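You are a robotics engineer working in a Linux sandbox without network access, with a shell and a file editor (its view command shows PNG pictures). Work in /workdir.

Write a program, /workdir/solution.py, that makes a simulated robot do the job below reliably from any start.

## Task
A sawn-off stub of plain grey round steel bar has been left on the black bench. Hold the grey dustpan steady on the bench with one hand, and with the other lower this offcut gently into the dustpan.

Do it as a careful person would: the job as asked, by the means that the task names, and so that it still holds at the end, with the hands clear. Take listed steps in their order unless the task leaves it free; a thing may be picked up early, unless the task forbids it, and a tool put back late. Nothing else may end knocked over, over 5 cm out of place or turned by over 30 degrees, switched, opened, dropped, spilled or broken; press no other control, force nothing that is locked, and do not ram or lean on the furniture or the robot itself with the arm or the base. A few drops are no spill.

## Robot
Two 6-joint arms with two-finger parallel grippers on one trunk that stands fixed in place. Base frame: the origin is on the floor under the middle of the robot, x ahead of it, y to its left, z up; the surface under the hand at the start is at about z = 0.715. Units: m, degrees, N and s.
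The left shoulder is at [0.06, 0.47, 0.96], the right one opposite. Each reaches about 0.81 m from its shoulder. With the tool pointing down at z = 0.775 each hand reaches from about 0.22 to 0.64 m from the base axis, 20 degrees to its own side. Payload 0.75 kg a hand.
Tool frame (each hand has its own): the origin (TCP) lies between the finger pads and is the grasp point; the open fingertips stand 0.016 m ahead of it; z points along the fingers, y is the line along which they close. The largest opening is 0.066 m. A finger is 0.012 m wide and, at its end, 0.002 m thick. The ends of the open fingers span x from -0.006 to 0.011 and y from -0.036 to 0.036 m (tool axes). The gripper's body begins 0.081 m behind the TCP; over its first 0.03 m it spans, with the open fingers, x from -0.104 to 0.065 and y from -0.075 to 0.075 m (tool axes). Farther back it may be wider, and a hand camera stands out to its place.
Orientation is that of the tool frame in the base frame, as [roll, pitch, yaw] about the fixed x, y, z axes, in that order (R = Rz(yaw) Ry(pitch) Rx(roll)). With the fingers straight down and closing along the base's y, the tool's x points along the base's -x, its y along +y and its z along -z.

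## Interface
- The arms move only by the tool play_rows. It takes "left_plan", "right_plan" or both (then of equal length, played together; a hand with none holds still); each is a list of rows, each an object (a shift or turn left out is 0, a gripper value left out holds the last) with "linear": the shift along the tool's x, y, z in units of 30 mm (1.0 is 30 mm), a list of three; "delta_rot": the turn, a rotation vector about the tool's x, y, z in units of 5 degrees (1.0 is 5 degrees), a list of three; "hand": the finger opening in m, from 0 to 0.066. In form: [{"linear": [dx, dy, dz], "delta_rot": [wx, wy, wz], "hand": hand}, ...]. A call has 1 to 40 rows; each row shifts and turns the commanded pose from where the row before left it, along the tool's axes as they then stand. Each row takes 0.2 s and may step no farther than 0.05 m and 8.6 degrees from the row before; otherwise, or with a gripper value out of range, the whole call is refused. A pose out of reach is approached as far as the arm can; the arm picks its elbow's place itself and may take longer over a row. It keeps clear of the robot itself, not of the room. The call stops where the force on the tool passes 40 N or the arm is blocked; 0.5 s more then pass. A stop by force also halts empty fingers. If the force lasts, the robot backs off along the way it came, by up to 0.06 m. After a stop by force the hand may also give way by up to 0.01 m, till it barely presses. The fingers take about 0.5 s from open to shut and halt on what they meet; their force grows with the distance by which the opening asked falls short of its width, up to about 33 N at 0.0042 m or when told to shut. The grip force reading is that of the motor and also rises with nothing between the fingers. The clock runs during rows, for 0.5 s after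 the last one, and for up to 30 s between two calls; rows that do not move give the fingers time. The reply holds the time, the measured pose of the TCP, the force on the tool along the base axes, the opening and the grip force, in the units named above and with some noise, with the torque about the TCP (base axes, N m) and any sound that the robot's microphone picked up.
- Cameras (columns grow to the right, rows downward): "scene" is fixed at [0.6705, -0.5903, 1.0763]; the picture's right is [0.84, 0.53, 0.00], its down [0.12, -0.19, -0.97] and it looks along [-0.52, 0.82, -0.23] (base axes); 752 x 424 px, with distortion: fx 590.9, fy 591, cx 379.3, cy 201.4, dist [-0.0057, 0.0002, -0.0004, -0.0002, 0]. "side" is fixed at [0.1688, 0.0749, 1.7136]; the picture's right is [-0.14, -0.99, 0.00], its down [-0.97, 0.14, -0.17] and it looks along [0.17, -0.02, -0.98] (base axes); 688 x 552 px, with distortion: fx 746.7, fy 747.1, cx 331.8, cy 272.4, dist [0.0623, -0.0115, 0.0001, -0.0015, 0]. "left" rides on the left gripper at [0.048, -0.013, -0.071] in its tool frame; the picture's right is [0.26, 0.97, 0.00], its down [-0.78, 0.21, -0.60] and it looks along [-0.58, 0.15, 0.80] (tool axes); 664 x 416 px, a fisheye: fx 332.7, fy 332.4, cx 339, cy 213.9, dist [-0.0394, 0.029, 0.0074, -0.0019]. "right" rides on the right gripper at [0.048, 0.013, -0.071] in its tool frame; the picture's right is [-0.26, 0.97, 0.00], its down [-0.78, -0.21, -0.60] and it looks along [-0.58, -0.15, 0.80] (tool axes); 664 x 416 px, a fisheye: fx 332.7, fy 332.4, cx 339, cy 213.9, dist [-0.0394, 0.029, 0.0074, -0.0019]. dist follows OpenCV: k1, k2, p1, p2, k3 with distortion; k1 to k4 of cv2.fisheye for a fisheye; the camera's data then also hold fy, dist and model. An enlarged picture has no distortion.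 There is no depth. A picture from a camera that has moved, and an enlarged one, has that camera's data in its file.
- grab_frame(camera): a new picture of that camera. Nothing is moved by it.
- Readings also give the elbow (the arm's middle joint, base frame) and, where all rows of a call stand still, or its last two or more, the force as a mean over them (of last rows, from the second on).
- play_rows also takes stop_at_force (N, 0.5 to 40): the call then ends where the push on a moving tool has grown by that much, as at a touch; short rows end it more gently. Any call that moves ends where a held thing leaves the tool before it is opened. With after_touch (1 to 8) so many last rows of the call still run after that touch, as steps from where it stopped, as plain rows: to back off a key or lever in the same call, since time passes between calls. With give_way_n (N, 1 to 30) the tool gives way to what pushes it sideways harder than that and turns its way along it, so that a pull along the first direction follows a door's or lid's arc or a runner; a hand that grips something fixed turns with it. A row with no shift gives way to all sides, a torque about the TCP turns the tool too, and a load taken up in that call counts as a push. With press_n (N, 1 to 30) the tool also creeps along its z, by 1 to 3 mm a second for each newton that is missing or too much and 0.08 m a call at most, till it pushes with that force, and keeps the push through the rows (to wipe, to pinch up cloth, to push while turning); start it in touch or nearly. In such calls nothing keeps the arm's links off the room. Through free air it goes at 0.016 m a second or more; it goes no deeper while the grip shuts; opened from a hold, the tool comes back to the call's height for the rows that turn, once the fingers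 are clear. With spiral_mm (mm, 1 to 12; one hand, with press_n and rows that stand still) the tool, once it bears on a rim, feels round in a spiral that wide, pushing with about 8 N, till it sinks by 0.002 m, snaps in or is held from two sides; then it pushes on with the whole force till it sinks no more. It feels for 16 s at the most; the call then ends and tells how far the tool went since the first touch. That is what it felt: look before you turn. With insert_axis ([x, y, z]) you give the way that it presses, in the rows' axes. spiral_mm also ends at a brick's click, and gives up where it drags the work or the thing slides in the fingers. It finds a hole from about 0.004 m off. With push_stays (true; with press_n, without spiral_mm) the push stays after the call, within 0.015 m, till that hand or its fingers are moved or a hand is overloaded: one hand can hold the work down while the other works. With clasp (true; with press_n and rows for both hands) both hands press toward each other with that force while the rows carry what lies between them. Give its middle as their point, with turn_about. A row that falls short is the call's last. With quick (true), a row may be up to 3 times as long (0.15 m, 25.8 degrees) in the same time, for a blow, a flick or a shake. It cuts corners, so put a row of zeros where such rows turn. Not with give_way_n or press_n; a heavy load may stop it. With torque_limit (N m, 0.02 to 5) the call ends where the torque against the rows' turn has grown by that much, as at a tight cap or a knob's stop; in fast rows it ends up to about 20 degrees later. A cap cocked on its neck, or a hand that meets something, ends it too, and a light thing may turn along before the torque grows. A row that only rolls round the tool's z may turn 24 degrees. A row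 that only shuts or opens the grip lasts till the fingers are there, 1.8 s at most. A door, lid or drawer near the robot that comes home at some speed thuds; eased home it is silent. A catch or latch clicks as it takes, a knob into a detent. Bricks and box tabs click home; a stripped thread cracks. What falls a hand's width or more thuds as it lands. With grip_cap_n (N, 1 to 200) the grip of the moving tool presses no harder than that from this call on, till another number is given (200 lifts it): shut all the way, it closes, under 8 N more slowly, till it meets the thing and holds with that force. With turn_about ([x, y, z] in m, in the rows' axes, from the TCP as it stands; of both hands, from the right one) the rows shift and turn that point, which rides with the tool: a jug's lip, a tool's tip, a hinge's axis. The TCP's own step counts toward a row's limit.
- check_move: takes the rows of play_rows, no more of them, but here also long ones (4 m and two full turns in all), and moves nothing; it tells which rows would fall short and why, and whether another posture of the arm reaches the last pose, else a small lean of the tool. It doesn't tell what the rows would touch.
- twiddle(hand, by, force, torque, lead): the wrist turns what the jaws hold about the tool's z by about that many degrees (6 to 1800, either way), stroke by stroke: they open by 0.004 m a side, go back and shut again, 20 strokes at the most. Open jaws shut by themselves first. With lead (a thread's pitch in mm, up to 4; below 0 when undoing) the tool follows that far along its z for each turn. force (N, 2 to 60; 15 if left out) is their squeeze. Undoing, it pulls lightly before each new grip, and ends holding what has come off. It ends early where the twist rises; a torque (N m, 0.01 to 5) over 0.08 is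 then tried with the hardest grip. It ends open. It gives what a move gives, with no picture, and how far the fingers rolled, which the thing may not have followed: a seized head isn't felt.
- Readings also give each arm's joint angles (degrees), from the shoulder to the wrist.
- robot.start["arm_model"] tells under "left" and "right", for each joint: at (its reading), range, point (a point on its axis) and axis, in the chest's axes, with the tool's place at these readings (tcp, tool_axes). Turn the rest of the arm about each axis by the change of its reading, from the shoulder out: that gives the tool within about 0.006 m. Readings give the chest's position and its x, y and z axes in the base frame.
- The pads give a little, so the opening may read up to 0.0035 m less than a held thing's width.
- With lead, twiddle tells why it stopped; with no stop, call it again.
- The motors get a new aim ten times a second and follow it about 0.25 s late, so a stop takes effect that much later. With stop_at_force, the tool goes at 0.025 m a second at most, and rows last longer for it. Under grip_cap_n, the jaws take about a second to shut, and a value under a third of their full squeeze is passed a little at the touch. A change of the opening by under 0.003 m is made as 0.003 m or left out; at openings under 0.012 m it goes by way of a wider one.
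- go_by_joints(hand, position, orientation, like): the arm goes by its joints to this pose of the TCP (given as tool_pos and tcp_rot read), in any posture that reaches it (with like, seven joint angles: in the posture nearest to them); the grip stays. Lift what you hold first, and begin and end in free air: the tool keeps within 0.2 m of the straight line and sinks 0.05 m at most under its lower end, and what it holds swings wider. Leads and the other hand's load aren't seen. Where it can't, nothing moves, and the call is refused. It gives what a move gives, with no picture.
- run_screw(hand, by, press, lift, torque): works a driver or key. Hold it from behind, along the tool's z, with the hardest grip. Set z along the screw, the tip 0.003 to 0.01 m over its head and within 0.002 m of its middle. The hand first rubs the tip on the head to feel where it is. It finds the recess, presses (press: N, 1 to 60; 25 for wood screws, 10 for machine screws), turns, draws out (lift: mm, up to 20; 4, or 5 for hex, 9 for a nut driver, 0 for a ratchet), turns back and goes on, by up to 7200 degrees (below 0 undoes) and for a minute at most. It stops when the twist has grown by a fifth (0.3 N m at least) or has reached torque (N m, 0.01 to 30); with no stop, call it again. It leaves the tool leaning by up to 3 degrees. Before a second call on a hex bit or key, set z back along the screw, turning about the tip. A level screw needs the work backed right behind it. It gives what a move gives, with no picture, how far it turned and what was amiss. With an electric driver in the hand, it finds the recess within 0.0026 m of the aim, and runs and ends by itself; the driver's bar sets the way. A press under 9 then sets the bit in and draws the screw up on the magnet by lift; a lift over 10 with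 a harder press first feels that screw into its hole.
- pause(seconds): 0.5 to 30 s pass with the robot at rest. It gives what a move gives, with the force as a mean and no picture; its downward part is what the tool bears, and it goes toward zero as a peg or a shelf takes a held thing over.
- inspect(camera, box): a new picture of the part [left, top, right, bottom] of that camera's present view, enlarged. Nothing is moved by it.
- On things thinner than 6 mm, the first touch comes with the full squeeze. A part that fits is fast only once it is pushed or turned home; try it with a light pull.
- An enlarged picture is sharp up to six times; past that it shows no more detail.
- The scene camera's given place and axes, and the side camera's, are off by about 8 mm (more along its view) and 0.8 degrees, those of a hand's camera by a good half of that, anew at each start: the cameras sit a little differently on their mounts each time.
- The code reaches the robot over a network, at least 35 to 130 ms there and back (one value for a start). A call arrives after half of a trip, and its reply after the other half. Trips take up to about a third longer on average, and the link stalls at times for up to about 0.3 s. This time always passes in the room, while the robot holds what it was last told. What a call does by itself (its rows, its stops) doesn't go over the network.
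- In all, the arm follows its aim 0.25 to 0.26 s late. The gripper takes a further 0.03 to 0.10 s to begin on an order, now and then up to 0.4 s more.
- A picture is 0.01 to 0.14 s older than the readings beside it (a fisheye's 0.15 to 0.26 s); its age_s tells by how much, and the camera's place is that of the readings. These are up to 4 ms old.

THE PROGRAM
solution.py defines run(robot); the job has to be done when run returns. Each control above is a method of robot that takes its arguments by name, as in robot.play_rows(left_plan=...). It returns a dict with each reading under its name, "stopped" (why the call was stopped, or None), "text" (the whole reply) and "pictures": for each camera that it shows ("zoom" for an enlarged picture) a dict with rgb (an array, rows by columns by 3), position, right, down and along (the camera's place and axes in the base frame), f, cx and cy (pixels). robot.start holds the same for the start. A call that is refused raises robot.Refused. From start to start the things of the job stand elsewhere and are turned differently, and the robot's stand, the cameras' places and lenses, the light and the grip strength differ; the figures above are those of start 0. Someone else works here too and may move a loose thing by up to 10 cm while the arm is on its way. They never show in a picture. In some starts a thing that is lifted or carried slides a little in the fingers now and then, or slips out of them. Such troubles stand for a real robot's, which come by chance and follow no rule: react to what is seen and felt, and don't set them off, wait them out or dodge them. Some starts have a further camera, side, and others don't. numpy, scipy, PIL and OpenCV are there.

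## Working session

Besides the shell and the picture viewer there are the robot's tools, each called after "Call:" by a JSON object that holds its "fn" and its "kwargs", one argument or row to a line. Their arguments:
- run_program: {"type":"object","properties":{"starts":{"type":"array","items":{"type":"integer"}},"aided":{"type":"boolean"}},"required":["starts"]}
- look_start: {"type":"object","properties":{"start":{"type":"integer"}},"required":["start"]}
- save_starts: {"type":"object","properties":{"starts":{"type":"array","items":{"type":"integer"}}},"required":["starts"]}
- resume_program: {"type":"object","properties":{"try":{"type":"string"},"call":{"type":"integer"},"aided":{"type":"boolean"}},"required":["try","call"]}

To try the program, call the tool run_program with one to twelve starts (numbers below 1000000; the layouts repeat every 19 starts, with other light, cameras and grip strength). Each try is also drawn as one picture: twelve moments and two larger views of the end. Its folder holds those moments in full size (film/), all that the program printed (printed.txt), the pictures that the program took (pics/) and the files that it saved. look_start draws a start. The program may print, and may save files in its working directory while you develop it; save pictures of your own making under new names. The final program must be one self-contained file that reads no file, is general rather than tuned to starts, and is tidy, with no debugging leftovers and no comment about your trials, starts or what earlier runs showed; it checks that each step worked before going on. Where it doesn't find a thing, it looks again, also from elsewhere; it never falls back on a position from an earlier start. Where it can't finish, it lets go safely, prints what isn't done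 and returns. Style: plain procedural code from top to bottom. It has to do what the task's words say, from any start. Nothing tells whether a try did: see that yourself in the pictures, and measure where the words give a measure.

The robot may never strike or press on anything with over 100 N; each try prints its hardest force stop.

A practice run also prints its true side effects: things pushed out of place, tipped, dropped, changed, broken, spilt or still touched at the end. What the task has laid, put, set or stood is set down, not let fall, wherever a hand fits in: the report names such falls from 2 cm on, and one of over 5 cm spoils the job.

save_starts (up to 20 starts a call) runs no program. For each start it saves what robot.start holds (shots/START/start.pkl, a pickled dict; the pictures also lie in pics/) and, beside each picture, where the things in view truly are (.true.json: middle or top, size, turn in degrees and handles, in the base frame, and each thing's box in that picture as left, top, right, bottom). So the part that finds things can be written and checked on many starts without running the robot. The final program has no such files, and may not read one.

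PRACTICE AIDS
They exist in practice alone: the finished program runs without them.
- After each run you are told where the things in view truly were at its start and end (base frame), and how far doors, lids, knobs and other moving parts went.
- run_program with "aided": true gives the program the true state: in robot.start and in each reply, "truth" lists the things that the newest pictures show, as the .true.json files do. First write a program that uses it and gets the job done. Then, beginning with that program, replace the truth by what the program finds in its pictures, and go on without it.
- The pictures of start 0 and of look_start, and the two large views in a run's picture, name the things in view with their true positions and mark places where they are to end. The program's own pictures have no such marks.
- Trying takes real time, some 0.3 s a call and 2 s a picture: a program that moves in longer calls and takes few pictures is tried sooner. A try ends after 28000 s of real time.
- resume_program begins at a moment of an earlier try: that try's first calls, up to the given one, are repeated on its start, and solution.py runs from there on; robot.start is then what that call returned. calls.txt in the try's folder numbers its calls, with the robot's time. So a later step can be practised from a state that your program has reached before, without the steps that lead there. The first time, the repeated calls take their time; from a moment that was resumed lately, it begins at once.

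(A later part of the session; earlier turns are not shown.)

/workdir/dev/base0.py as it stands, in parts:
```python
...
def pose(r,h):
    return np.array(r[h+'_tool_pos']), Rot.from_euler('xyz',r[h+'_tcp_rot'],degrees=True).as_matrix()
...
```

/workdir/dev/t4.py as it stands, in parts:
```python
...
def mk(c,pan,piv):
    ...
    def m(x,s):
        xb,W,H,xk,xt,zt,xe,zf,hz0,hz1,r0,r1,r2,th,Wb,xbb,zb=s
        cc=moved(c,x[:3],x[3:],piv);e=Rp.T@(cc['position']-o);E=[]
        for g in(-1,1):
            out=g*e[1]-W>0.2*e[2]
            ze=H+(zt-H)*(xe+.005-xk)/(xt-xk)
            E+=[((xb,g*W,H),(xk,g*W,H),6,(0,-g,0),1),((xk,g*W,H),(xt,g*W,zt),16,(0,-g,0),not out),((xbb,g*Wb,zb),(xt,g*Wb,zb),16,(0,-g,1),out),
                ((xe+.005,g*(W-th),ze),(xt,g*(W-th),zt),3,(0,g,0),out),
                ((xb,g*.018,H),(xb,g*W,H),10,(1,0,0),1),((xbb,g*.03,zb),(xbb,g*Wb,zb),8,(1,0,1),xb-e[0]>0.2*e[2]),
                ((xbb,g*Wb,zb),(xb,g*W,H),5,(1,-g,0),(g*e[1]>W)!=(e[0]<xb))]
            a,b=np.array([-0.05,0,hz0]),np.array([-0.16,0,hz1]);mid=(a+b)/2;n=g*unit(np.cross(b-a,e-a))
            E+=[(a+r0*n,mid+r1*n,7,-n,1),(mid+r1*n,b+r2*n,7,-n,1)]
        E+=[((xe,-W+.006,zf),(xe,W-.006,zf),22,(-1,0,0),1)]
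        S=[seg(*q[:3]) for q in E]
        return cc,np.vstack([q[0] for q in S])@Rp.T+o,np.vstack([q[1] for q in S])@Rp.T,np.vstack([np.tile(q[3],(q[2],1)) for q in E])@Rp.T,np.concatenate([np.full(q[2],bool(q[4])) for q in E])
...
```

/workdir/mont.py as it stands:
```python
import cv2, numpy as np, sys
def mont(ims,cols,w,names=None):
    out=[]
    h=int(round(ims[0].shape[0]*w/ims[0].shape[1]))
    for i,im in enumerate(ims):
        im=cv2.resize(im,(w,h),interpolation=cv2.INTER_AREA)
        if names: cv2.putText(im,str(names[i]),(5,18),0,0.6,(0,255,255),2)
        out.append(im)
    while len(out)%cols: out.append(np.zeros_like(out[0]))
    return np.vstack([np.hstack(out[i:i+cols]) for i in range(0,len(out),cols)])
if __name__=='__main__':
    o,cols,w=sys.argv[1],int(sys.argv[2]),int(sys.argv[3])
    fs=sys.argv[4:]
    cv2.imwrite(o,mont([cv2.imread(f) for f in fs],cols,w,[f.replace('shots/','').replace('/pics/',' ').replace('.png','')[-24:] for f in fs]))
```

View /workdir/v/b.jpg

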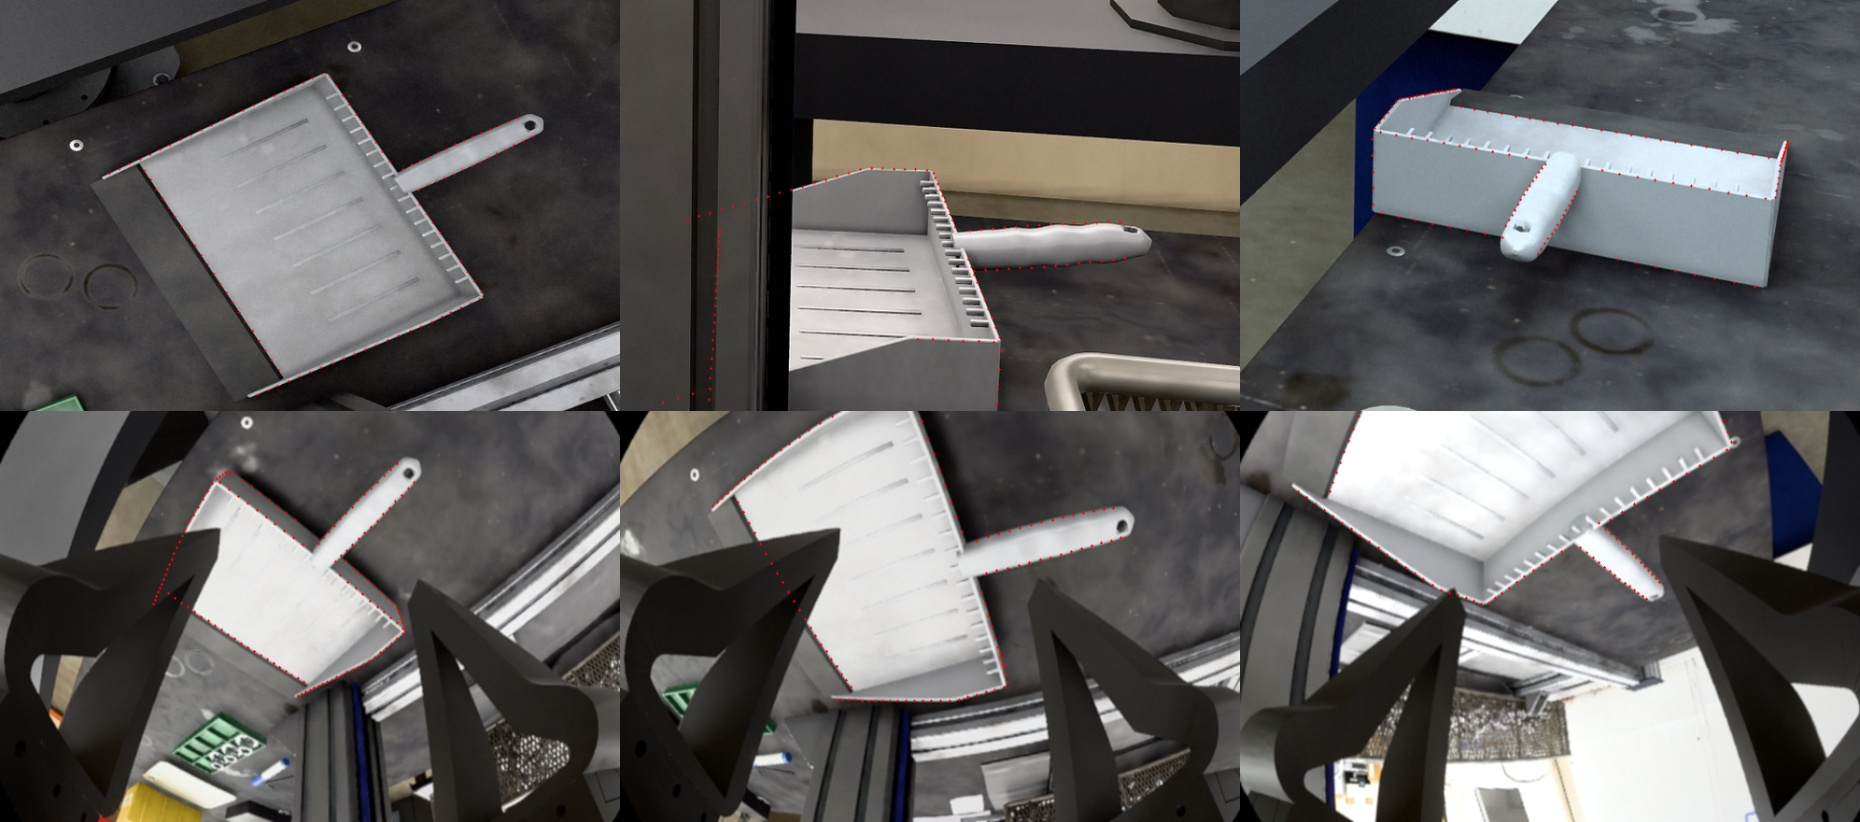

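```bash
cd /workdir/dev
cat > p1_geometry.py <<'E'
"""Hold the dustpan on the bench with one hand and lower the steel offcut into it with the other.

The dustpan and the offcut are found by fitting their outlines to the pictures. The two
grips are chosen together, so that the arms clear each other and whatever stands tall on
the bench. Each hand is steered to its grip by its own camera, and the offcut is let go only
after the dustpan has been felt to bear it. Lengths are in metres, angles in radians.
"""
import itertools

import cv2
import numpy as np
from scipy import ndimage
from scipy.spatial.transform import Rotation

HANDS = ("left", "right")
UP = np.array([0.0, 0.0, 1.0])
BENCH = 0.715
AREA = (0.10, 0.75, -0.60, 0.65)  # x and y limits of the part of the bench that is searched

# The offcut.
BAR_RADIUS, BAR_LENGTH = 0.0225, 0.060

# The dustpan, from the middle of its footprint, with x running from the handle to the lip.
PAN_BACK, PAN_KNEE, PAN_FLOOR_END, PAN_WALL_END = -0.0463, 0.0065, 0.1243, 0.156
PAN_HALF, PAN_RIM, PAN_FLOOR, PAN_WALL = 0.1225, 0.047, 0.004, 0.0035
HANDLE_ROOT, HANDLE_END = np.array([-0.05, 0.0, 0.042]), np.array([-0.16, 0.0, 0.0523])
HANDLE_RADIUS = 0.0116

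# The robot.
OPEN = 0.066
SHOULDER = {"left": np.array([0.06, 0.47, 0.96]), "right": np.array([0.06, -0.47, 0.96])}
UPPER_ARM, FOREARM, WRIST_TO_TCP = 0.306, 0.300, 0.200
PAD_MIDDLE = np.array([0.003, 0.0, 0.0])
DECK_LOW, DECK_HIGH = np.array([-0.30, -0.60, 0.790]), np.array([0.175, 0.60, 0.834])


# ---------------------------------------------------------------- geometry

def unit(v):
    v = np.asarray(v, float)
    return v / (np.linalg.norm(v, axis=-1, keepdims=True) + 1e-12)


def turn(vector):
    return cv2.Rodrigues(np.asarray(vector, float))[0]


def turn_vector(matrix):
    return Rotation.from_matrix(matrix).as_rotvec()


def wrap(angle):
    return (angle + np.pi) % (2 * np.pi) - np.pi


def tool_axes(heading, pitch=0.0, roll=0.0):
    """Fingers down with the back of the hand toward heading, then swung toward it and aside."""
    return (turn(heading * UP) @ turn([roll, 0, 0]) @ turn([0, -pitch, 0])
            @ np.diag([-1.0, 1.0, -1.0]))


def from_pan(pan, points):
    """Base coordinates of points in the frame of the dustpan at pan = (x, y, yaw)."""
    return np.asarray(points, float) @ turn(pan[2] * UP).T + [pan[0], pan[1], BENCH]


def to_pan(pan, points):
    return (np.asarray(points, float) - [pan[0], pan[1], BENCH]) @ turn(pan[2] * UP)


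def wall_height(x):
    return np.interp(x, [PAN_KNEE, PAN_WALL_END], [PAN_RIM, PAN_FLOOR])


def arm_joints(hand, position, axes):
    """Places of the elbow and the wrist for a pose of the tool."""
    wrist = position - WRIST_TO_TCP * axes[:, 2]
    span = min(np.linalg.norm(wrist - SHOULDER[hand]), UPPER_ARM + FOREARM - 1e-4)
    out = unit(wrist - SHOULDER[hand])
    along = (UPPER_ARM ** 2 - FOREARM ** 2 + span ** 2) / (2 * span)
    above = np.sqrt(max(UPPER_ARM ** 2 - along ** 2, 0.0))
    return SHOULDER[hand] + along * out + above * unit(UP - out[2] * out), wrist


def arm_balls(hand, position, axes, opening=OPEN):
    """Rows of (x, y, z, radius) that cover an arm, the six of the fingers first."""
    half = opening / 2
    tool = np.array([
        [0.004, half + 0.003, 0.006, 0.010], [0.004, -half - 0.003, 0.006, 0.010],
        [0.002, half + 0.010, -0.020, 0.017], [0.002, -half - 0.010, -0.020, 0.017],
        [0.0, half + 0.020, -0.050, 0.025], [0.0, -half - 0.020, -0.050, 0.025],
        [0.0, 0.045, -0.085, 0.034], [0.0, -0.045, -0.085, 0.034], [0.0, 0.0, -0.095, 0.038],
        [0.052, -0.013 * np.sign(SHOULDER[hand][1]), -0.078, 0.018],
        [-0.045, 0.0, -0.120, 0.025], [-0.085, 0.0, -0.115, 0.034],
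        [0.0, 0.0, -0.130, 0.038], [0.0, 0.0, -0.165, 0.038]])
    tool[:, :3] = tool[:, :3] @ axes.T + position
    elbow, wrist = arm_joints(hand, position, axes)
    steps = np.arange(7)[:, None] / 7
    forearm = np.c_[wrist + steps * (elbow - wrist), [0.044] * 3 + [0.032] * 4]
    upper_arm = np.c_[elbow + steps * (SHOULDER[hand] - elbow), [0.055] * 2 + [0.035] * 5]
    return np.vstack([tool, forearm, upper_arm])


def read_pose(readings, hand):
    axes = Rotation.from_euler("xyz", readings[hand + "_tcp_rot"], degrees=True).as_matrix()
    return np.array(readings[hand + "_tool_pos"], float), axes


E
cat > p2_pictures.py <<'E'
# ---------------------------------------------------------------- pictures

def project(view, points):
    """Pixels of points; those that the lens cannot show fall far outside the picture."""
    local = (points - view["position"]) @ view["axes"].T
    x, y, z = local[..., 0], local[..., 1], local[..., 2]
    k = view["dist"]
    off_axis = np.hypot(x, y) + 1e-12
    angle = np.arctan2(off_axis, z)
    if view["fisheye"]:
        a2 = angle ** 2
        scale = angle * (1 + a2 * (k[0] + a2 * (k[1] + a2 * (k[2] + a2 * k[3])))) / off_axis
        u, v = x * scale, y * scale
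    else:
        u, v = x / np.maximum(z, 1e-3), y / np.maximum(z, 1e-3)
        r2 = u * u + v * v
        scale = 1 + r2 * (k[0] + r2 * (k[1] + r2 * k[4]))
        u, v = (u * scale + 2 * k[2] * u * v + k[3] * (r2 + 2 * u * u),
                v * scale + 2 * k[3] * u * v + k[2] * (r2 + 2 * v * v))
    pixels = np.stack([u, v], -1) * view["focal"] + view["centre"]
    return np.where((angle < 1.08)[..., None], pixels, -1000.0)


def pixel_rays(view, pixels):
    lens = np.diag(np.r_[view["focal"], 1.0])
    lens[:2, 2] = view["centre"]
    undistort = cv2.fisheye.undistortPoints if view["fisheye"] else cv2.undistortPoints
    flat = undistort(pixels.reshape(-1, 1, 2).astype(float), lens, view["dist"]).reshape(-1, 2)
    return unit(np.c_[flat, np.ones(len(flat))] @ view["axes"])


def sample(image, pixels):
    """Values of an image at a list or a grid of pixels; zero outside of it."""
    grid = pixels.reshape(-1, pixels.shape[-2], 2).astype(np.float32)
    values = cv2.remap(image, grid, None, cv2.INTER_LINEAR)
    return values.reshape(pixels.shape[:-1] + image.shape[2:])


def shows(view, pixels):
    return sample(view["clear"], pixels) > 0.99


def shifted(view, shift, twist):
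    """The view with its camera turned about its pivot and shifted."""
    rotation = turn(twist)
    position = view["pivot"] + rotation @ (view["position"] - view["pivot"]) + shift
    return dict(view, position=position, pivot=view["pivot"] + shift,
                axes=view["axes"] @ rotation.T)


def finger_edges(side, opening):
    """The three straight edges of a finger's outline (tool frame), each with the way out of it."""
    corners = np.array([[0.0157, 0.0150, -0.0170], [0.0092, 0.0010, 0.0160],
                        [0.0101, -0.0007, 0.0160], [-0.0005, -0.0007, 0.0160],
                        [-0.0160, 0.0033, -0.0288]])
    corners[:, 1] = side * (corners[:, 1] + opening / 2)
    return [(corners[0], corners[1], (1, side, 0)), (corners[2], corners[3], (0, -side, 1)),
            (corners[3], corners[4], (-1, -side, 0))]


def plain_view(picture):
    rgb = np.asarray(picture["rgb"], np.float32)
    position = np.array(picture["position"], float)
    return {"rgb": rgb, "grey": cv2.GaussianBlur(rgb.mean(2), (0, 0), 0.8),
            "clear": np.ones(rgb.shape[:2], np.float32), "position": position, "pivot": position,
            "axes": np.array([picture["right"], picture["down"], picture["along"]], float),
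            "focal": np.array([picture["f"], picture.get("fy", picture["f"])]),
            "centre": np.array([picture["cx"], picture["cy"]]),
            "dist": np.array(picture.get("dist", np.zeros(5)), float),
            "fisheye": picture.get("model") == "fisheye"}


def mask_robot(view, poses, openings):
    """Marks the pixels of a view that the robot's arms, fingers and deck leave clear."""
    height, width = view["grey"].shape
    grid = np.stack(np.meshgrid(np.arange(1.5, width, 4), np.arange(1.5, height, 4)), -1)
    rays, eye = pixel_rays(view, grid), view["position"]
    hidden = rays @ view["axes"][2] < np.cos(1.05)
    near, far = np.sort([(DECK_LOW - eye) / (rays + 1e-9), (DECK_HIGH - eye) / (rays + 1e-9)], 0)
    hidden |= np.maximum(near.max(1), 0) < far.min(1)
    for hand in HANDS:
        position, axes = poses[hand]
        if view["camera"] != hand:
            balls = arm_balls(hand, position, axes, openings[hand])
            offsets = balls[:, :3] - eye
            grazing = np.sqrt(np.maximum((offsets ** 2).sum(1) - balls[:, 3] ** 2, 0))
            hidden |= (rays @ offsets.T > grazing).any(1)
            continue
        lens = (eye - position) @ axes
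        for side in (-1, 1):
            inside = np.ones(len(rays), bool)
            for start, end, outward in finger_edges(side, openings[hand]):
                normal = unit(np.cross(start - lens, end - lens))
                inside &= rays @ (axes @ normal) * np.sign(normal @ outward) < 0.012
            hidden |= inside
    clear = (~hidden).reshape(grid.shape[:2]).astype(np.float32)
    view["clear"] = np.pad(cv2.resize(clear, (width, height))[3:-3, 3:-3], 3)


def straight_edges(edges):
    """Points, directions and bright sides along edges given as (start, end, bright side, count)."""
    parts = []
    for start, end, bright, count in edges:
        run = np.subtract(end, start)
        points = start + (np.arange(count)[:, None] + 0.5) / count * run
        parts.append(np.hstack([points, np.tile(np.r_[unit(run), bright], (count, 1))]))
    return np.hsplit(np.vstack(parts), 3)


def edge_candidates(view, pixels, normals, reach, either_way):
    """Offsets along each normal at which the picture steps from bright to dark, and how clearly."""
    offsets = np.arange(-reach - 2.0, reach + 3.0)
    line = pixels[:, None] + normals[:, None] * offsets[:, None]
    across = (normals[:, ::-1] * [1, -1])[:, None]
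    grey = sum(sample(view["grey"], line + k * across) for k in (-1.5, 0, 1.5)) / 3
    drop = grey[:, :-2] - grey[:, 2:]
    drop = np.abs(drop) if either_way else drop
    before, here, after = drop[:, :-2], drop[:, 1:-1], drop[:, 2:]
    contrast = here / (np.minimum(grey[:, 2:-2], 60 if either_way else 255) + 15)
    peak = (here >= before) & (here > after) & (contrast > 0.04) & shows(view, line[:, 2:-2])
    fine = np.where(peak, 0.5 * (before - after) / np.minimum(before - 2 * here + after, -1e-6), 0)
    return offsets[2:-2] + fine, np.where(peak, contrast ** 2 / (contrast ** 2 + 0.01), 0)


def fit_outline(model, guess, mean, spread, reaches, either_way=False):
    """Adjusts the values of model(values) -> (view, points, directions, bright sides, in sight)
    till its outline lies on the picture's edges. Returns the values, the share of the outline
    in sight that lies on an edge, and the share of the outline that is in sight."""
    values = np.array(guess, float)
    for reach in reaches:
        view, points, directions, bright, facing = model(values)
        pixels = project(view, points)
        normals = unit(project(view, points + 1e-4 * directions) - pixels)[:, ::-1] * [1, -1]
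        normals *= np.sign(((pixels - project(view, points + 1e-4 * bright)) * normals)
                           .sum(1, keepdims=True))
        seen = facing & shows(view, pixels)
        offsets, strength = edge_candidates(view, pixels, normals, int(2.5 * reach + 2), either_way)
        strength *= seen[:, None]
        slopes = np.stack([((project(*model(values + step)[:2]) - pixels) * normals).sum(1) * 100
                           for step in np.diag(spread) / 100], 1) * seen[:, None]
        change, index = np.zeros(len(values)), np.arange(len(points))
        for _ in range(4):
            pull = strength * np.exp(-0.5 * ((offsets - (slopes @ change)[:, None]) / reach) ** 2)
            best = pull.argmax(1)
            match = pull[index, best]
            weighted = slopes.T * match / reach ** 2
            change = np.linalg.solve(weighted @ slopes + np.eye(len(values)),
                                     weighted @ offsets[index, best] + (mean - values) / spread)
        values = values + change * spread
    return values, match.sum() / max(seen.sum(), 1), seen.sum() / max(facing.sum(), 1)


def best_fit(model, mean, spread, nudge, reach, either_way=False):
    """The best of several fits that start a nudge apart in the first two values."""
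    reaches = np.geomspace(max(reach, 2.0), 1.4, 5)
    fits = []
    for step in ((0, 0), (1, 1), (1, -1), (-1, 1), (-1, -1)):
        guess = np.array(mean, float)
        guess[:2] += nudge * np.array(step)
        fits.append(fit_outline(model, guess, mean, spread, reaches, either_way))
    return max(fits, key=lambda fit: fit[1] * min(fit[2], 0.5)
               - 0.002 * (((fit[0] - mean) / spread) ** 2).sum())


def find_mount(views):
    """Shift and twist of a hand's camera on its mount, from views (tool frame) of open fingers."""
    outline = straight_edges([edge + (12,) for side in (-1, 1) for edge in finger_edges(side, OPEN)])
    everywhere = np.ones(len(outline[0]), bool)
    spread, zero = np.array([0.0035] * 3 + [0.005] * 3), np.zeros(6)
    models = [lambda v, view=view: (shifted(view, v[:3], v[3:]), *outline, everywhere)
              for view in views]
    guesses = [best_fit(model, zero, spread, 0.004, 12)[0] for model in models]
    trials = [[fit_outline(model, guess, zero, spread, (2.0, 1.4)) for model in models]
              for guess in guesses]
    agreed = max(trials, key=lambda fits: sum(fit[1] for fit in fits))
    values, match, _ = max(agreed, key=lambda fit: fit[1])
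    return values if match > 0.5 else zero


def bench_grid(cell, height):
    xs, ys = np.arange(AREA[0], AREA[1], cell), np.arange(AREA[2], AREA[3], cell)
    return np.stack(np.meshgrid(xs, ys, [BENCH + height], indexing="ij"), -1)[:, :, 0]


def slope_map(view, cell, height):
    """Seen from above at this height: the way in which the picture gets brighter, up to length 1."""
    pixels = project(view, bench_grid(cell, height))
    light = np.log(sample(view["grey"], pixels) + 15)
    slope = np.stack([ndimage.gaussian_filter(light, 1.2, order) for order in ((1, 0), (0, 1))])
    clear = ndimage.binary_erosion(shows(view, pixels), iterations=2)
    return slope * clear / (np.hypot(*slope) + 0.06)


def outline_score(slopes, cell, points, inward):
    """For each place on the bench, how well an outline set down there follows the slopes."""
    score = np.zeros(slopes[0].shape[1:], np.float32)
    rows, columns = score.shape
    for slope, (i, j), way in zip(slopes, np.round(points[:, :2] / cell).astype(int), inward):
        source = slope[:, max(i, 0):rows + min(i, 0), max(j, 0):columns + min(j, 0)]
        score[max(-i, 0):rows + min(-i, 0), max(-j, 0):columns + min(-j, 0)] += (
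            float(way[0]) * source[0] + float(way[1]) * source[1])
    return score / len(points)


def bench_grey(view):
    pixels = project(view, bench_grid(0.02, 0.0)[5:20])
    values = sample(view["grey"], pixels)[shows(view, pixels)]
    return np.percentile(values, 35) if len(values) else 255.0


# ---------------------------------------------------------------- the dustpan

def pan_outline(eye):
    """The dustpan's edges as they are seen from a point in its own frame."""
    edges = [((PAN_FLOOR_END, -0.116, PAN_FLOOR), (PAN_FLOOR_END, 0.116, PAN_FLOOR), (-1, 0, 0), 22)]
    facing = [True]
    behind = PAN_BACK - eye[0] > 0.2 * eye[2]
    for side in (-1, 1):
        y, inward = side * PAN_HALF, (0, -side, 0)
        beside = side * eye[1] - PAN_HALF > 0.2 * eye[2]
        corner, foot = (PAN_BACK, y, PAN_RIM), (PAN_BACK + 0.001, y - side * 0.001, 0)
        flank = side * HANDLE_RADIUS * unit(np.cross(HANDLE_END - HANDLE_ROOT, eye - HANDLE_ROOT))
        edges += [(corner, (PAN_KNEE, y, PAN_RIM), inward, 6),
                  ((PAN_KNEE, y, PAN_RIM), (PAN_WALL_END, y, PAN_FLOOR), inward, 16),
                  (foot, (PAN_WALL_END, foot[1], 0), (0, -side, 1), 16),
                  (corner, (PAN_BACK, side * 0.018, PAN_RIM), (1, 0, 0), 10),
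                  (foot, (foot[0], side * 0.03, 0), (1, 0, 1), 6),
                  (foot, corner, (1, -side, 0), 3),
                  (HANDLE_ROOT + flank, HANDLE_END + flank, -flank, 14)]
        facing += [True, not beside, beside, True, behind, beside != behind, True]
    return (*straight_edges(edges), np.repeat(facing, [edge[3] for edge in edges]))


def fit_pan(view, pan, doubt=0.01):
    """Fits the dustpan near pan, together with the error of the camera's height and level."""
    def model(values):
        camera = shifted(view, values[3] * UP, [values[4], values[5], 0])
        points, directions, bright, facing = pan_outline(to_pan(values, camera["position"]))
        spin = turn(values[2] * UP).T
        return camera, from_pan(values, points), directions @ spin, bright @ spin, facing

    level = 0.04 if view["camera"] in HANDS else 0.01
    spread = np.array([0.02, 0.02, 0.08, 0.008, level, level])
    distance = np.linalg.norm(view["position"] - from_pan(pan, [0, 0, 0]))
    reach = min(view["focal"][0] * doubt / distance, 20)
    values, match, in_sight = best_fit(model, np.r_[pan, 0, 0, 0], spread, 0.7 * doubt, reach)
    floor = [(x, y, PAN_FLOOR) for x in np.linspace(-0.02, 0.11, 6) for y in np.linspace(-0.1, 0.1, 9)]
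    pixels = project(model(values)[0], from_pan(values, floor))
    greys = sample(view["grey"], pixels)[shows(view, pixels)]
    pale = len(greys) >= 3 and np.percentile(greys, 30) > 100
    if not pale or match < 0.55 or in_sight < 0.25:
        return None
    return {"pan": values[:3], "rise": values[3], "tilt": np.r_[values[4:], 0], "match": match,
            "in_sight": in_sight, "camera": view["camera"]}


def search_pan(views):
    """The fits of the dustpan in those views that show it, wherever it is on the bench."""
    cell, yaws = 0.006, np.radians(np.arange(0, 360, 5))
    heights = np.array([PAN_FLOOR, PAN_RIM / 2, PAN_RIM])
    points, _, inward, facing = pan_outline(np.array([0.0, 0.0, 1.0]))
    points, inward = points[facing][::2], unit(inward[facing][::2])
    levels = np.abs(points[:, 2:] - heights).argmin(1)
    scores = []
    for view in views:
        maps = [slope_map(view, cell, height) for height in heights]
        scores.append(np.stack([
            outline_score([maps[level] for level in levels], cell,
                          points @ turn(yaw * UP).T, inward @ turn(yaw * UP).T) for yaw in yaws]))
    window = (3, 9, 9)
    joint = sum(ndimage.maximum_filter(score, window, mode="wrap") ** 2 for score in scores)
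    joint = ndimage.uniform_filter(joint, 3, mode="wrap")
    for _ in range(3):
        near = np.zeros(joint.shape, bool)
        near.flat[joint.argmax()] = True
        near = ndimage.maximum_filter(near, (5, 13, 13), mode="wrap")
        fits = []
        for view, score in zip(views, scores):
            k, i, j = np.unravel_index(np.where(near, score, -1).argmax(), score.shape)
            if score[k, i, j] > 0.12:
                fits.append(fit_pan(view, np.array([AREA[0] + i * cell, AREA[2] + j * cell, yaws[k]])))
        fits = [fit for fit in fits if fit]
        if any(fit["match"] > 0.65 and fit["match"] * fit["in_sight"] > 0.45 for fit in fits):
            return fits
        joint[near] = 0
    return []


def mean_pan(fits):
    poses = np.array([fit["pan"] for fit in fits])
    poses[:, 2] = poses[0, 2] + wrap(poses[:, 2] - poses[0, 2])
    weights = np.array([(fit["match"] * fit["in_sight"]) ** 2
                        * np.array([1, 1, 0.1 if fit["camera"] in HANDS else 1]) for fit in fits])
    return (poses * weights).sum(0) / weights.sum(0)


E
cat > off.py <<'E'
# offline helpers
import sys,glob,pickle,json,time
import numpy as np,cv2
sys.path.append('/workdir')
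from mont import mont
src=''.join(open(f).read() for f in sorted(glob.glob('/workdir/dev/p[0-9]_*.py')))
open('/tmp/sol_all.py','w').write(src)
exec(compile(src,'/tmp/sol_all.py','exec'))
np.set_printoptions(precision=1,suppress=True,linewidth=200)
def load(s):
    d=pickle.load(open(f'/workdir/shots/{s}/start.pkl','rb'));th={}
    for f in glob.glob(f'/workdir/shots/{s}/pics/*.true.json'):
        for t in json.load(open(f))['things']: th[t['name']]=t
    return d,th
def views_of(d,cams=None):
    out=[]
    for c,p in d['pictures'].items():
        if cams and c not in cams: continue
        v=plain_view(p);v['camera']=c;poses={h:read_pose(d,h) for h in HANDS}
        if c in HANDS: v['pivot']=poses[c][0]
        mask_robot(v,poses,{h:d[h+'_gripper_width'] for h in HANDS});out.append(v)
    return out
def true_pan(th): t=th['dustpan'];return np.r_[t['centre'][:2],np.radians(t['yaw'])]
def bgr(v,mask=True):
    im=v['rgb'][...,::-1].astype('u1').copy()
    if mask: im[v['clear']<.99,2]=140
    return im
def dots(im,px,col=(0,0,255)):
    for u in px: cv2.circle(im,tuple(np.round(u).astype(int).tolist()),1,col,-1)
    return im
E
cat > t5.py <<'E'
from off import *
for s in range(40):
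    d,th=load(s);V=views_of(d);t=time.time();fits=search_pan(V);tp=true_pan(th)
    if not fits: print(s,'NONE');continue
    e=mean_pan(fits)-tp
    print(s,'%.1fs'%(time.time()-t),e[:2]*1000,'%.1f'%np.degrees(wrap(e[2])),' '.join('%s %.2f/%.2f'%(f['camera'][:2],f['match'],f['in_sight']) for f in fits))
ims=[cv2.resize(bgr(v),(560,380)) for s in(0,16) for v in views_of(load(s)[0],('scene','side','right'))]
cv2.imwrite('../v/b.jpg',mont(ims,3,560))
E
python3 t5.py
```

```text
0 1.1s [-0.8  0.5] -0.5 sc 0.77/1.00 ri 0.89/0.40 le 0.96/0.43 si 0.94/1.00
1 1.1s [-2.3 -2. ] 0.6 ri 0.87/0.53 le 0.96/0.38 si 0.96/1.00
2 1.1s [ 3.6 -1.9] 0.4 sc 0.57/1.00 ri 0.91/0.47 le 0.95/0.91 si 0.93/0.93
3 1.1s [ -9.3 -11.6] -0.0 ri 0.95/0.56 le 0.96/0.64 si 0.97/0.86
4 1.1s [-7.7  1.7] 0.4 sc 0.79/1.00 ri 0.87/0.41 si 0.96/0.84
5 1.1s [ 0.6 -8.3] -0.1 sc 0.92/1.00 ri 0.88/0.57 le 0.94/0.62 si 0.95/0.73
6 1.0s [-2.6  0.5] 0.2 sc 0.94/0.86 ri 0.55/0.41 le 0.97/0.49 si 0.94/0.95
7 1.1s [ 1.2 -7. ] -1.1 ri 0.95/0.50 le 0.96/0.73 si 0.98/0.68
8 1.1s [ 7.4 -1.7] -0.2 sc 0.80/1.00 ri 0.95/0.42 le 0.94/0.64 si 0.97/0.80
9 1.1s [ 2.5 -1.7] 0.6 ri 0.83/0.32 le 0.94/0.59 si 0.97/0.93
10 1.2s [3.7 3.4] -0.5 sc 0.87/1.00 ri 0.87/0.42 le 0.94/0.62 si 0.96/0.82
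11 1.2s [ 4.7 -3.7] -0.4 sc 0.87/1.00 ri 0.93/0.59 le 0.94/0.47 si 0.96/0.72
12 1.2s [ 7.2 -1.3] 0.7 sc 0.83/0.95 ri 0.88/0.44 le 0.78/0.46 si 0.93/0.86
13 1.1s [0.6 2.3] 0.4 sc 0.79/0.81 ri 0.93/0.54 le 0.96/0.59 si 0.96/0.86
14 1.2s [-0.   0.7] 0.2 sc 0.90/1.00 ri 0.80/0.57 le 0.95/0.63 si 0.98/0.62
15 1.2s [ -2.  -18.5] 0.6 sc 0.76/1.00 ri 0.83/0.79 le 0.96/0.41 si 0.94/0.87
16 1.2s [-5.5 -8.6] 0.4 sc 0.92/1.00 ri 0.96/0.52 le 0.96/0.68 si 0.98/0.65
17 1.2s [2.8 3.9] -0.1 sc 0.85/1.00 ri 0.94/0.52 le 0.96/0.69 si 0.98/0.68
18 1.1s [-5.7  3.4] 0.1 ri 0.89/0.49 le 0.94/0.82 si 0.95/0.56
19 1.2s [ 2.4 -2.9] -0.2 sc 0.80/1.00 ri 0.91/0.32 le 0.93/0.49 si 0.97/0.81
20 1.1s [ 6.2 -0. ] 0.1 sc 0.82/1.00 ri 0.90/0.42 le 0.96/0.46 si 0.96/1.00
21 1.1s [3.3 8.9] 0.2 sc 0.84/1.00 ri 0.91/0.51 le 0.95/1.00 si 0.97/0.64
22 1.1s [-1.5 -1.8] -0.3 sc 0.86/1.00 ri 0.94/0.54 le 0.95/0.78 si 0.94/0.99
23 1.1s [-2.  -0.5] 0.1 sc 0.64/1.00 ri 0.91/0.40 le 0.98/0.52 si 0.96/1.00
24 1.2s [-3.4  5.5] 0.3 sc 0.92/1.00 ri 0.88/0.62 le 0.96/0.35 si 0.96/0.90
25 1.2s [4.2 1.9] -0.2 sc 0.71/1.00 ri 0.85/0.57 le 0.93/0.40 si 0.91/0.96
26 1.2s [ 2.8 -6. ] 0.0 sc 0.81/1.00 ri 0.94/0.39 le 0.96/0.96 si 0.97/0.89
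27 1.1s [-0.5 -1.6] -0.2 sc 0.85/0.97 ri 0.91/0.44 le 0.95/0.67 si 0.96/1.00
28 1.1s [-6.3 -0.4] 0.1 sc 0.64/1.00 ri 0.96/0.40 le 0.96/0.68 si 0.98/0.86
29 1.2s [-0.6 -9.9] 0.6 sc 0.74/1.00 ri 0.88/0.46 le 0.94/0.61 si 0.96/0.90
30 1.1s [ 0.7 -5.1] -0.5 sc 0.87/1.00 ri 0.93/0.49 le 0.95/0.51 si 0.93/0.81
31 1.1s [ 1.7 -8.5] 0.7 sc 0.87/0.98 ri 0.93/0.60 si 0.95/0.58
32 1.2s [-0.2  0.9] 0.3 sc 0.87/0.85 ri 0.94/0.58 le 0.97/0.54 si 0.97/0.55
33 1.1s [ 3.7 -3.9] 0.3 sc 0.71/1.00 ri 0.91/0.56 le 0.95/0.65 si 0.96/0.71
34 1.1s [-4.1 -2.6] 0.5 sc 0.94/1.00 ri 0.87/0.45 le 0.91/0.68 si 0.89/0.92
35 1.2s [ 2.1 -6.6] 0.5 sc 0.94/0.96 ri 0.97/0.29 le 0.95/0.55 si 0.98/0.96
36 1.1s [ 1.4 -1. ] 0.7 sc 0.91/0.95 ri 0.95/0.54 le 0.96/0.64 si 0.95/0.83
37 1.2s [ 4.9 -8. ] -0.4 sc 0.87/1.00 ri 0.93/0.52 le 0.96/0.68 si 0.94/0.86
38 1.1s [ 6.  -5.4] -0.0 ri 0.94/0.53 le 0.97/0.33 si 0.94/1.00
39 1.1s [ 9.2 -3.4] 0.3 sc 0.82/1.00 ri 0.92/0.39 le 0.96/0.33 si 0.97/1.00
```

View /workdir/v/b.jpg

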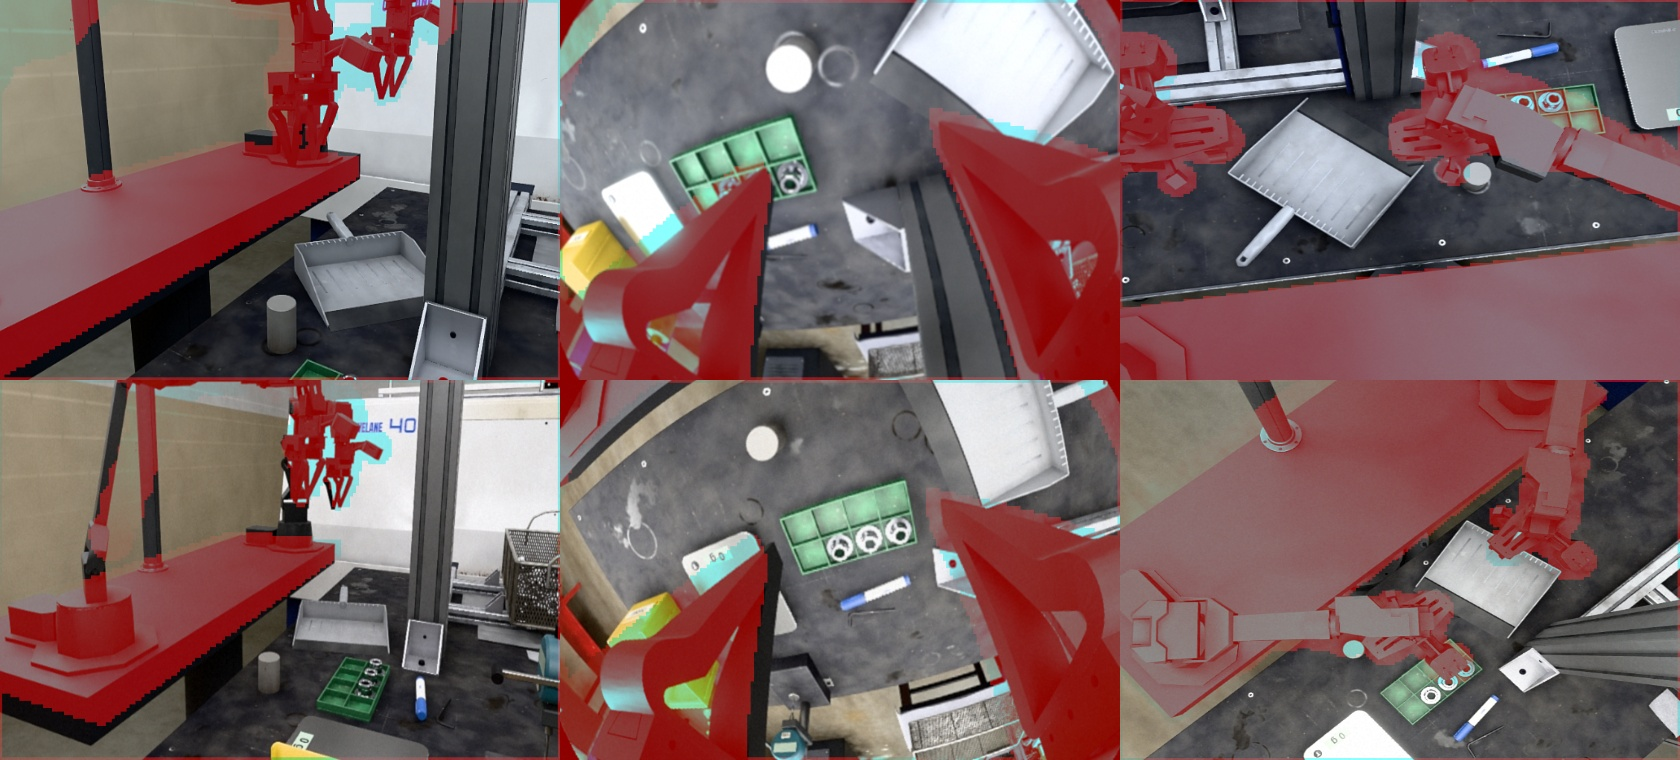

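```bash
cd /workdir/dev && cat >> p2_pictures.py <<'E'
def camera_error(view, fit, pan):
    """The shift and twist that make a view, with its fit of the dustpan, show it at pan."""
    spin = turn(wrap(pan[2] - fit["pan"][2]) * UP)
    pivot = from_pan(pan, to_pan(fit["pan"], view["pivot"] + fit["rise"] * UP))
    return pivot - view["pivot"], turn_vector(spin @ turn(fit["tilt"]))


E
cat > p3_things.py <<'E'
# ---------------------------------------------------------------- the offcut

def bar_frame(axis):
    first = unit(np.cross(axis, [1, 0, 0] if abs(axis[2]) > 0.7 else UP))
    return first, np.cross(axis, first)


def bar_outline(middle, axis, eye):
    """The offcut's two rims and two flanks as they are seen from a point."""
    first, second = bar_frame(axis)
    angles = np.linspace(0, 2 * np.pi, 36, endpoint=False)[:, None]
    spokes = np.cos(angles) * first + np.sin(angles) * second
    to_eye = eye - middle
    aside = to_eye - (to_eye @ axis) * axis
    parts, facing = [], []
    for end in (-1, 1):
        rim = spokes if end * axis[2] > -0.7 else spokes[::3]
        parts.append((middle + end * BAR_LENGTH / 2 * axis + BAR_RADIUS * rim,
                      np.cross(axis, rim), -rim - 0.3 * end * axis))
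        face_seen, flank_seen = end * to_eye @ axis > BAR_LENGTH / 2, rim @ aside > BAR_RADIUS
        facing.append((flank_seen != face_seen) | (end * axis[2] > 0.7))
        cosine = min(BAR_RADIUS / np.linalg.norm(aside), 1.0)
        out = cosine * unit(aside) + end * np.sqrt(1 - cosine ** 2) * np.cross(axis, unit(aside))
        flank = middle + BAR_RADIUS * out
        count = 4 if abs(axis[2]) > 0.7 else 12
        parts.append(straight_edges([(flank - 0.028 * axis, flank + 0.028 * axis, -out, count)]))
        facing.append(np.full(count, cosine < 0.8))
    return (*(np.vstack(part) for part in zip(*parts)), np.concatenate(facing))


def fit_bar(view, middle, axis, doubt=0.008, slant=0.025, on_bench=True):
    """Fits the offcut near a pose. On the bench it is paler than what surrounds it."""
    frame = np.array(bar_frame(axis))
    upright = abs(axis[2]) > 0.7

    def model(values):
        return (view, *bar_outline(values[:3], unit(axis + values[3:] @ frame), view["position"]))

    spread = np.array([0.015, 0.015, 0.007, slant if upright else 0.2, slant])
    reach = min(view["focal"][0] * doubt / np.linalg.norm(view["position"] - middle), 20)
    values, match, in_sight = best_fit(model, np.r_[middle, 0, 0], spread, 0.7 * doubt, reach,
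                                       not on_bench)
    middle, axis = values[:3], unit(axis + values[3:] @ frame)
    lattice = np.array(list(itertools.product(np.linspace(-1, 1, 7), repeat=2)))
    if upright:
        patch = middle + BAR_LENGTH / 2 * axis + 0.012 * lattice @ frame
    else:
        patch = middle + BAR_RADIUS * UP + (lattice * [0.022, 0.004]) @ [axis, frame[0]]
    pixels = project(view, patch)
    pixels = pixels[shows(view, pixels)]
    if match < 0.55 or in_sight < 0.4 or len(pixels) < 10:
        return None
    dark, typical, light = np.percentile(sample(view["grey"], pixels), [8, 50, 92])
    colour = sample(view["rgb"], pixels).mean(0)
    plain = light - dark < (0.25 if upright else 0.45) * typical
    if not plain or np.ptp(colour) > 0.3 * typical or typical < 75:
        return None
    return {"middle": middle, "axis": axis, "match": match, "in_sight": in_sight,
            "grey": typical, "camera": view["camera"]}


def search_bar(views, pan, lying):
    """The offcut's pose on the bench beside the dustpan, or None."""
    cell = 0.003
    height = BAR_RADIUS if lying else BAR_LENGTH
    if lying:
        box = [((-0.028, side * 0.019, 0), (0.028, side * 0.019, 0), (0, -side, 0), 6)
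               for side in (-1, 1)]
        box += [((side * 0.03, -0.016, 0), (side * 0.03, 0.016, 0), (-side, 0, 0), 4)
                for side in (-1, 1)]
        points, _, inward = straight_edges(box)
        spins = [turn(yaw * UP) for yaw in np.radians(np.arange(0, 180, 15))]
    else:
        inward = np.array([turn(angle * UP)[0] for angle in np.radians(np.arange(0, 360, 15))])
        points, spins = -BAR_RADIUS * inward, [np.eye(3)]
    places = bench_grid(cell, BAR_RADIUS if lying else BAR_LENGTH / 2)
    beside_pan = ~over_pan(pan, places, -0.01)
    fits = []
    for view in views:
        slopes = [slope_map(view, cell, height)] * len(points)
        scores = np.stack([outline_score(slopes, cell, points @ spin.T, inward @ spin.T)
                           for spin in spins]) * beside_pan
        for _ in range(5):
            k, i, j = np.unravel_index(scores.argmax(), scores.shape)
            if scores[k, i, j] < 0.25:
                break
            fits.append(fit_bar(view, places[i, j], spins[k][:, 0] if lying else UP, 0.005))
            scores[:, max(i - 10, 0):i + 11, max(j - 10, 0):j + 11] = 0
    fits = [fit for fit in fits if fit]
    groups = [[other for other in fits if np.linalg.norm(other["middle"] - fit["middle"]) < 0.03]
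              for fit in fits]
    return groups


def over_pan(pan, points, margin):
    """Whether points lie over the dustpan's floor, this far inside its edges."""
    local = to_pan(pan, points)
    return ((local[..., 0] > PAN_BACK + margin) & (local[..., 0] < PAN_WALL_END - margin)
            & (np.abs(local[..., 1]) < PAN_HALF - margin))


# ---------------------------------------------------------------- tall obstacles

def upright_edges(view, cell):
    """For each place on the bench: whether the view shows a long upright edge over it, and
    whether it shows the space over it at all."""
    light = np.log(view["grey"] + 15)
    gx, gy = cv2.Sobel(light, -1, 1, 0) / 8, cv2.Sobel(light, -1, 0, 1) / 8
    tensor = cv2.GaussianBlur(np.dstack([gx * gx, gx * gy, gy * gy]), (0, 0), 2.0)
    lined, seen = 0, 0
    for height in np.arange(0.02, 0.30, 0.02):
        points = bench_grid(cell, height)
        pixels = project(view, points)
        u, v = np.moveaxis(unit(project(view, points + 1e-3 * UP) - pixels), -1, 0)
        xx, xy, yy = np.moveaxis(sample(tensor, pixels), -1, 0)
        along = xx * u * u + 2 * xy * u * v + yy * v * v
        clear = shows(view, pixels)
        lined = lined + (clear & (along < 0.08 * (xx + yy)) & (xx + yy > 1e-4))
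        seen = seen + clear
    return (seen >= 6) & (lined >= 0.75 * seen), seen >= 6


E
cat > t6.py <<'E'
from off import *
def aligned(V):
    fits=search_pan(V);pan=mean_pan(fits);F={f['camera']:f for f in fits}
    return [shifted(v,*camera_error(v,F[v['camera']],pan)) if v['camera'] in F else v for v in V],pan
ims=[];store={}
for s in range(40):
    d,th=load(s);V,pan=aligned(views_of(d));tb=np.array(th['steel blank']['centre']);out=[]
    for ly in(0,1):
        for g in search_bar(V,pan,ly):
            f=g[0] if len(g)==1 else None
            key=tuple(id(x) for x in g)
            if key in store: continue
            store[key]=g
            out.append(('L' if ly else 'U')+str(np.round((np.mean([f['middle'] for f in g],0)-tb)[:2]*1000).astype(int))+' '.join('%s%d/%d/%d'%(f['camera'][:2],f['match']*100,f['in_sight']*100,f['grey']) for f in g))
    print(s,' | '.join(out))
    if s<20:
        im=np.zeros(bench_grid(.005,0).shape,'f4')
        for v in V:
            e,seen=upright_edges(v,.005);im+=e[...,None]*np.array({'left':(0,0,170),'right':(0,170,0),'side':(220,0,0),'scene':(70,70,70)}[v['camera']])
        ims.append(np.pad(np.clip(im,0,255).astype('u1')[::-1,::-1],((1,1),(1,1),(0,0)),constant_values=255))
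cv2.imwrite('../v/b.jpg',mont(ims,5,330,list(range(20))))
E
time python3 t6.py
```

```text
0 U[-4  4]sc94/100/139 ri77/100/254 si85/66/194 | L[-12  16]sc63/100/138 | L[  6 -11]sc72/100/138
1 U[-1  5]sc93/100/121 si75/100/209
2 U[4 1]sc80/100/188 ri71/100/237 si88/100/210
3 U[-8 -9]sc89/100/195 ri74/100/251 si90/100/196
4 U[-6  4]sc92/100/140 ri77/94/206 si72/100/153 | L[  9 -11]sc71/100/139 | L[156 160]ri70/100/156 | L[160 107]ri59/100/132
5 U[-1 -4]sc93/100/187 ri79/100/221 | L[  3 -14]sc74/100/186 | L[161  59]si63/100/167
6 U[-4 -2]sc75/100/154 si86/100/191 | L[ 251 -140]le60/73/93
7 U[-10  -9]sc79/100/167 ri76/100/250 si94/53/175 | L[141 125]ri59/100/181
8 U[5 2]sc92/100/142 si84/100/174 | L[ 8 -1]sc85/100/142 sc87/100/141 | L[200 -38]ri65/100/166
9 U[ 9 -6]sc88/100/154 ri86/100/254 si93/100/205 | L[ 34 -27]sc75/100/153 | L[152 -36]ri56/100/176
10 U[4 5]sc66/100/241 ri80/100/240 si73/100/214 | L[275  16]sc63/100/126
11 U[ 4 -2]sc93/100/174 ri84/62/251 si77/78/210 | L[1 3]sc90/100/174 | L[384 130]si56/80/80
12 U[8 1]sc92/100/161 si75/100/204 | L[126  27]ri66/100/188 | L[129 -74]si56/100/119
13 U[5 3]sc83/100/140 ri90/66/163
14 U[1 4]sc93/100/158 ri77/100/194 si93/65/192 | L[3 1]sc83/100/157 sc85/100/157 | L[-143 -117]sc55/60/91 | L[148 -53]le66/83/229
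15 U[ -1 -13]sc92/100/176 ri77/100/212 si96/100/209 | L[ 78 -34]si61/100/166
16 U[-6 -4]sc90/100/147 ri80/100/230 | L[-22  31]sc65/100/146 | L[329 582]si60/96/228
17 U[1 6]sc89/100/135 ri84/100/224 si86/100/189 | L[-19  33]sc67/100/134
18 U[-8  4]sc78/100/183 ri69/100/254 si91/100/190 | L[226 324]le67/61/229
19 U[0 0]sc93/100/150 ri78/100/251 | L[ 2 -2]sc68/100/150 sc80/100/150 | L[ 93 -46]le61/100/180
20 U[5 3]sc94/100/141 ri84/71/252 si76/100/179 | L[13 -7]sc77/100/141
21 U[ 6 12]sc93/100/118 ri73/100/224 le68/100/247 si87/100/220 | L[13 -6]sc74/100/117 | L[168  62]ri60/100/174 | L[155 155]ri64/100/194
22 U[-4  2]sc93/100/164 ri74/100/251 si91/100/214 | L[  8 -13]sc68/100/163
23 U[-3  1]sc82/100/166 ri71/100/219 si72/100/195 | L[162 156]ri67/100/167
24 U[0 7]sc92/100/189 ri77/100/249 si74/100/209
25 U[2 2]sc86/100/189 ri77/100/241 si73/100/206 | L[16 -2]sc66/100/181
26 U[ 1 -2]sc89/100/159 ri76/100/209 le68/100/242 si87/100/212 | L[-1 -1]sc78/100/158 | L[201  46]si58/100/231 | L[202  -4]si55/100/191
27 U[0 2]sc71/100/149 si90/72/182 | U[156 -33]si55/100/142 | L[192 -37]ri71/100/151 | L[194 -89]ri55/100/140
28 U[-7  1]sc92/100/147 ri79/100/234 | L[ 12 -17]sc65/100/146
29 U[-2 -9]sc93/100/151 ri82/100/242 si82/84/192 | L[ 12 -23]sc68/100/150 | L[121  16]ri64/100/190
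30 U[ 0 -2]sc92/100/167 ri78/100/254 si91/100/183 | L[376 430]le59/100/145
31 U[ 2 -8]sc93/100/154 ri76/100/226 si92/100/168 | L[-1  0]sc89/100/154 | L[124  17]ri59/100/143
32 U[2 0]sc85/100/150 ri96/100/254 si90/100/161 | L[ -36 -245]sc62/100/91
33 U[ 4 -1]sc93/100/147 ri77/100/247 si91/68/198 | L[ 20 -18]sc69/100/146 | L[149 -57]si73/100/151 | L[149  45]si70/100/162 | L[149  -6]si71/100/160
34 U[-1  1]sc93/100/130 ri87/100/254 | L[-2 -1]sc85/100/129 | L[  76 -117]si75/100/136
35 U[ 1 -2]sc93/100/163 ri85/61/221 si80/100/209 | L[-105  742]sc55/100/174 | L[2 5]sc84/100/163 | L[196   2]ri62/100/169
36 U[ 4 -4]sc76/100/164 ri83/100/215 si78/100/211 | L[203  49]ri57/100/170 | L[203  -2]ri69/76/156 | L[221 -42]le69/66/221
37 U[ 6 -6]sc88/100/139 ri77/100/247 si87/100/184
38 U[5 0]sc91/100/178 ri84/100/239 si74/76/215
39 U[ 8 -2]sc92/100/148 ri85/89/235 si77/98/174 | L[305 158]si56/100/226
real	2m50.627s
user	2m52.159s
sys	0m1.047s
```

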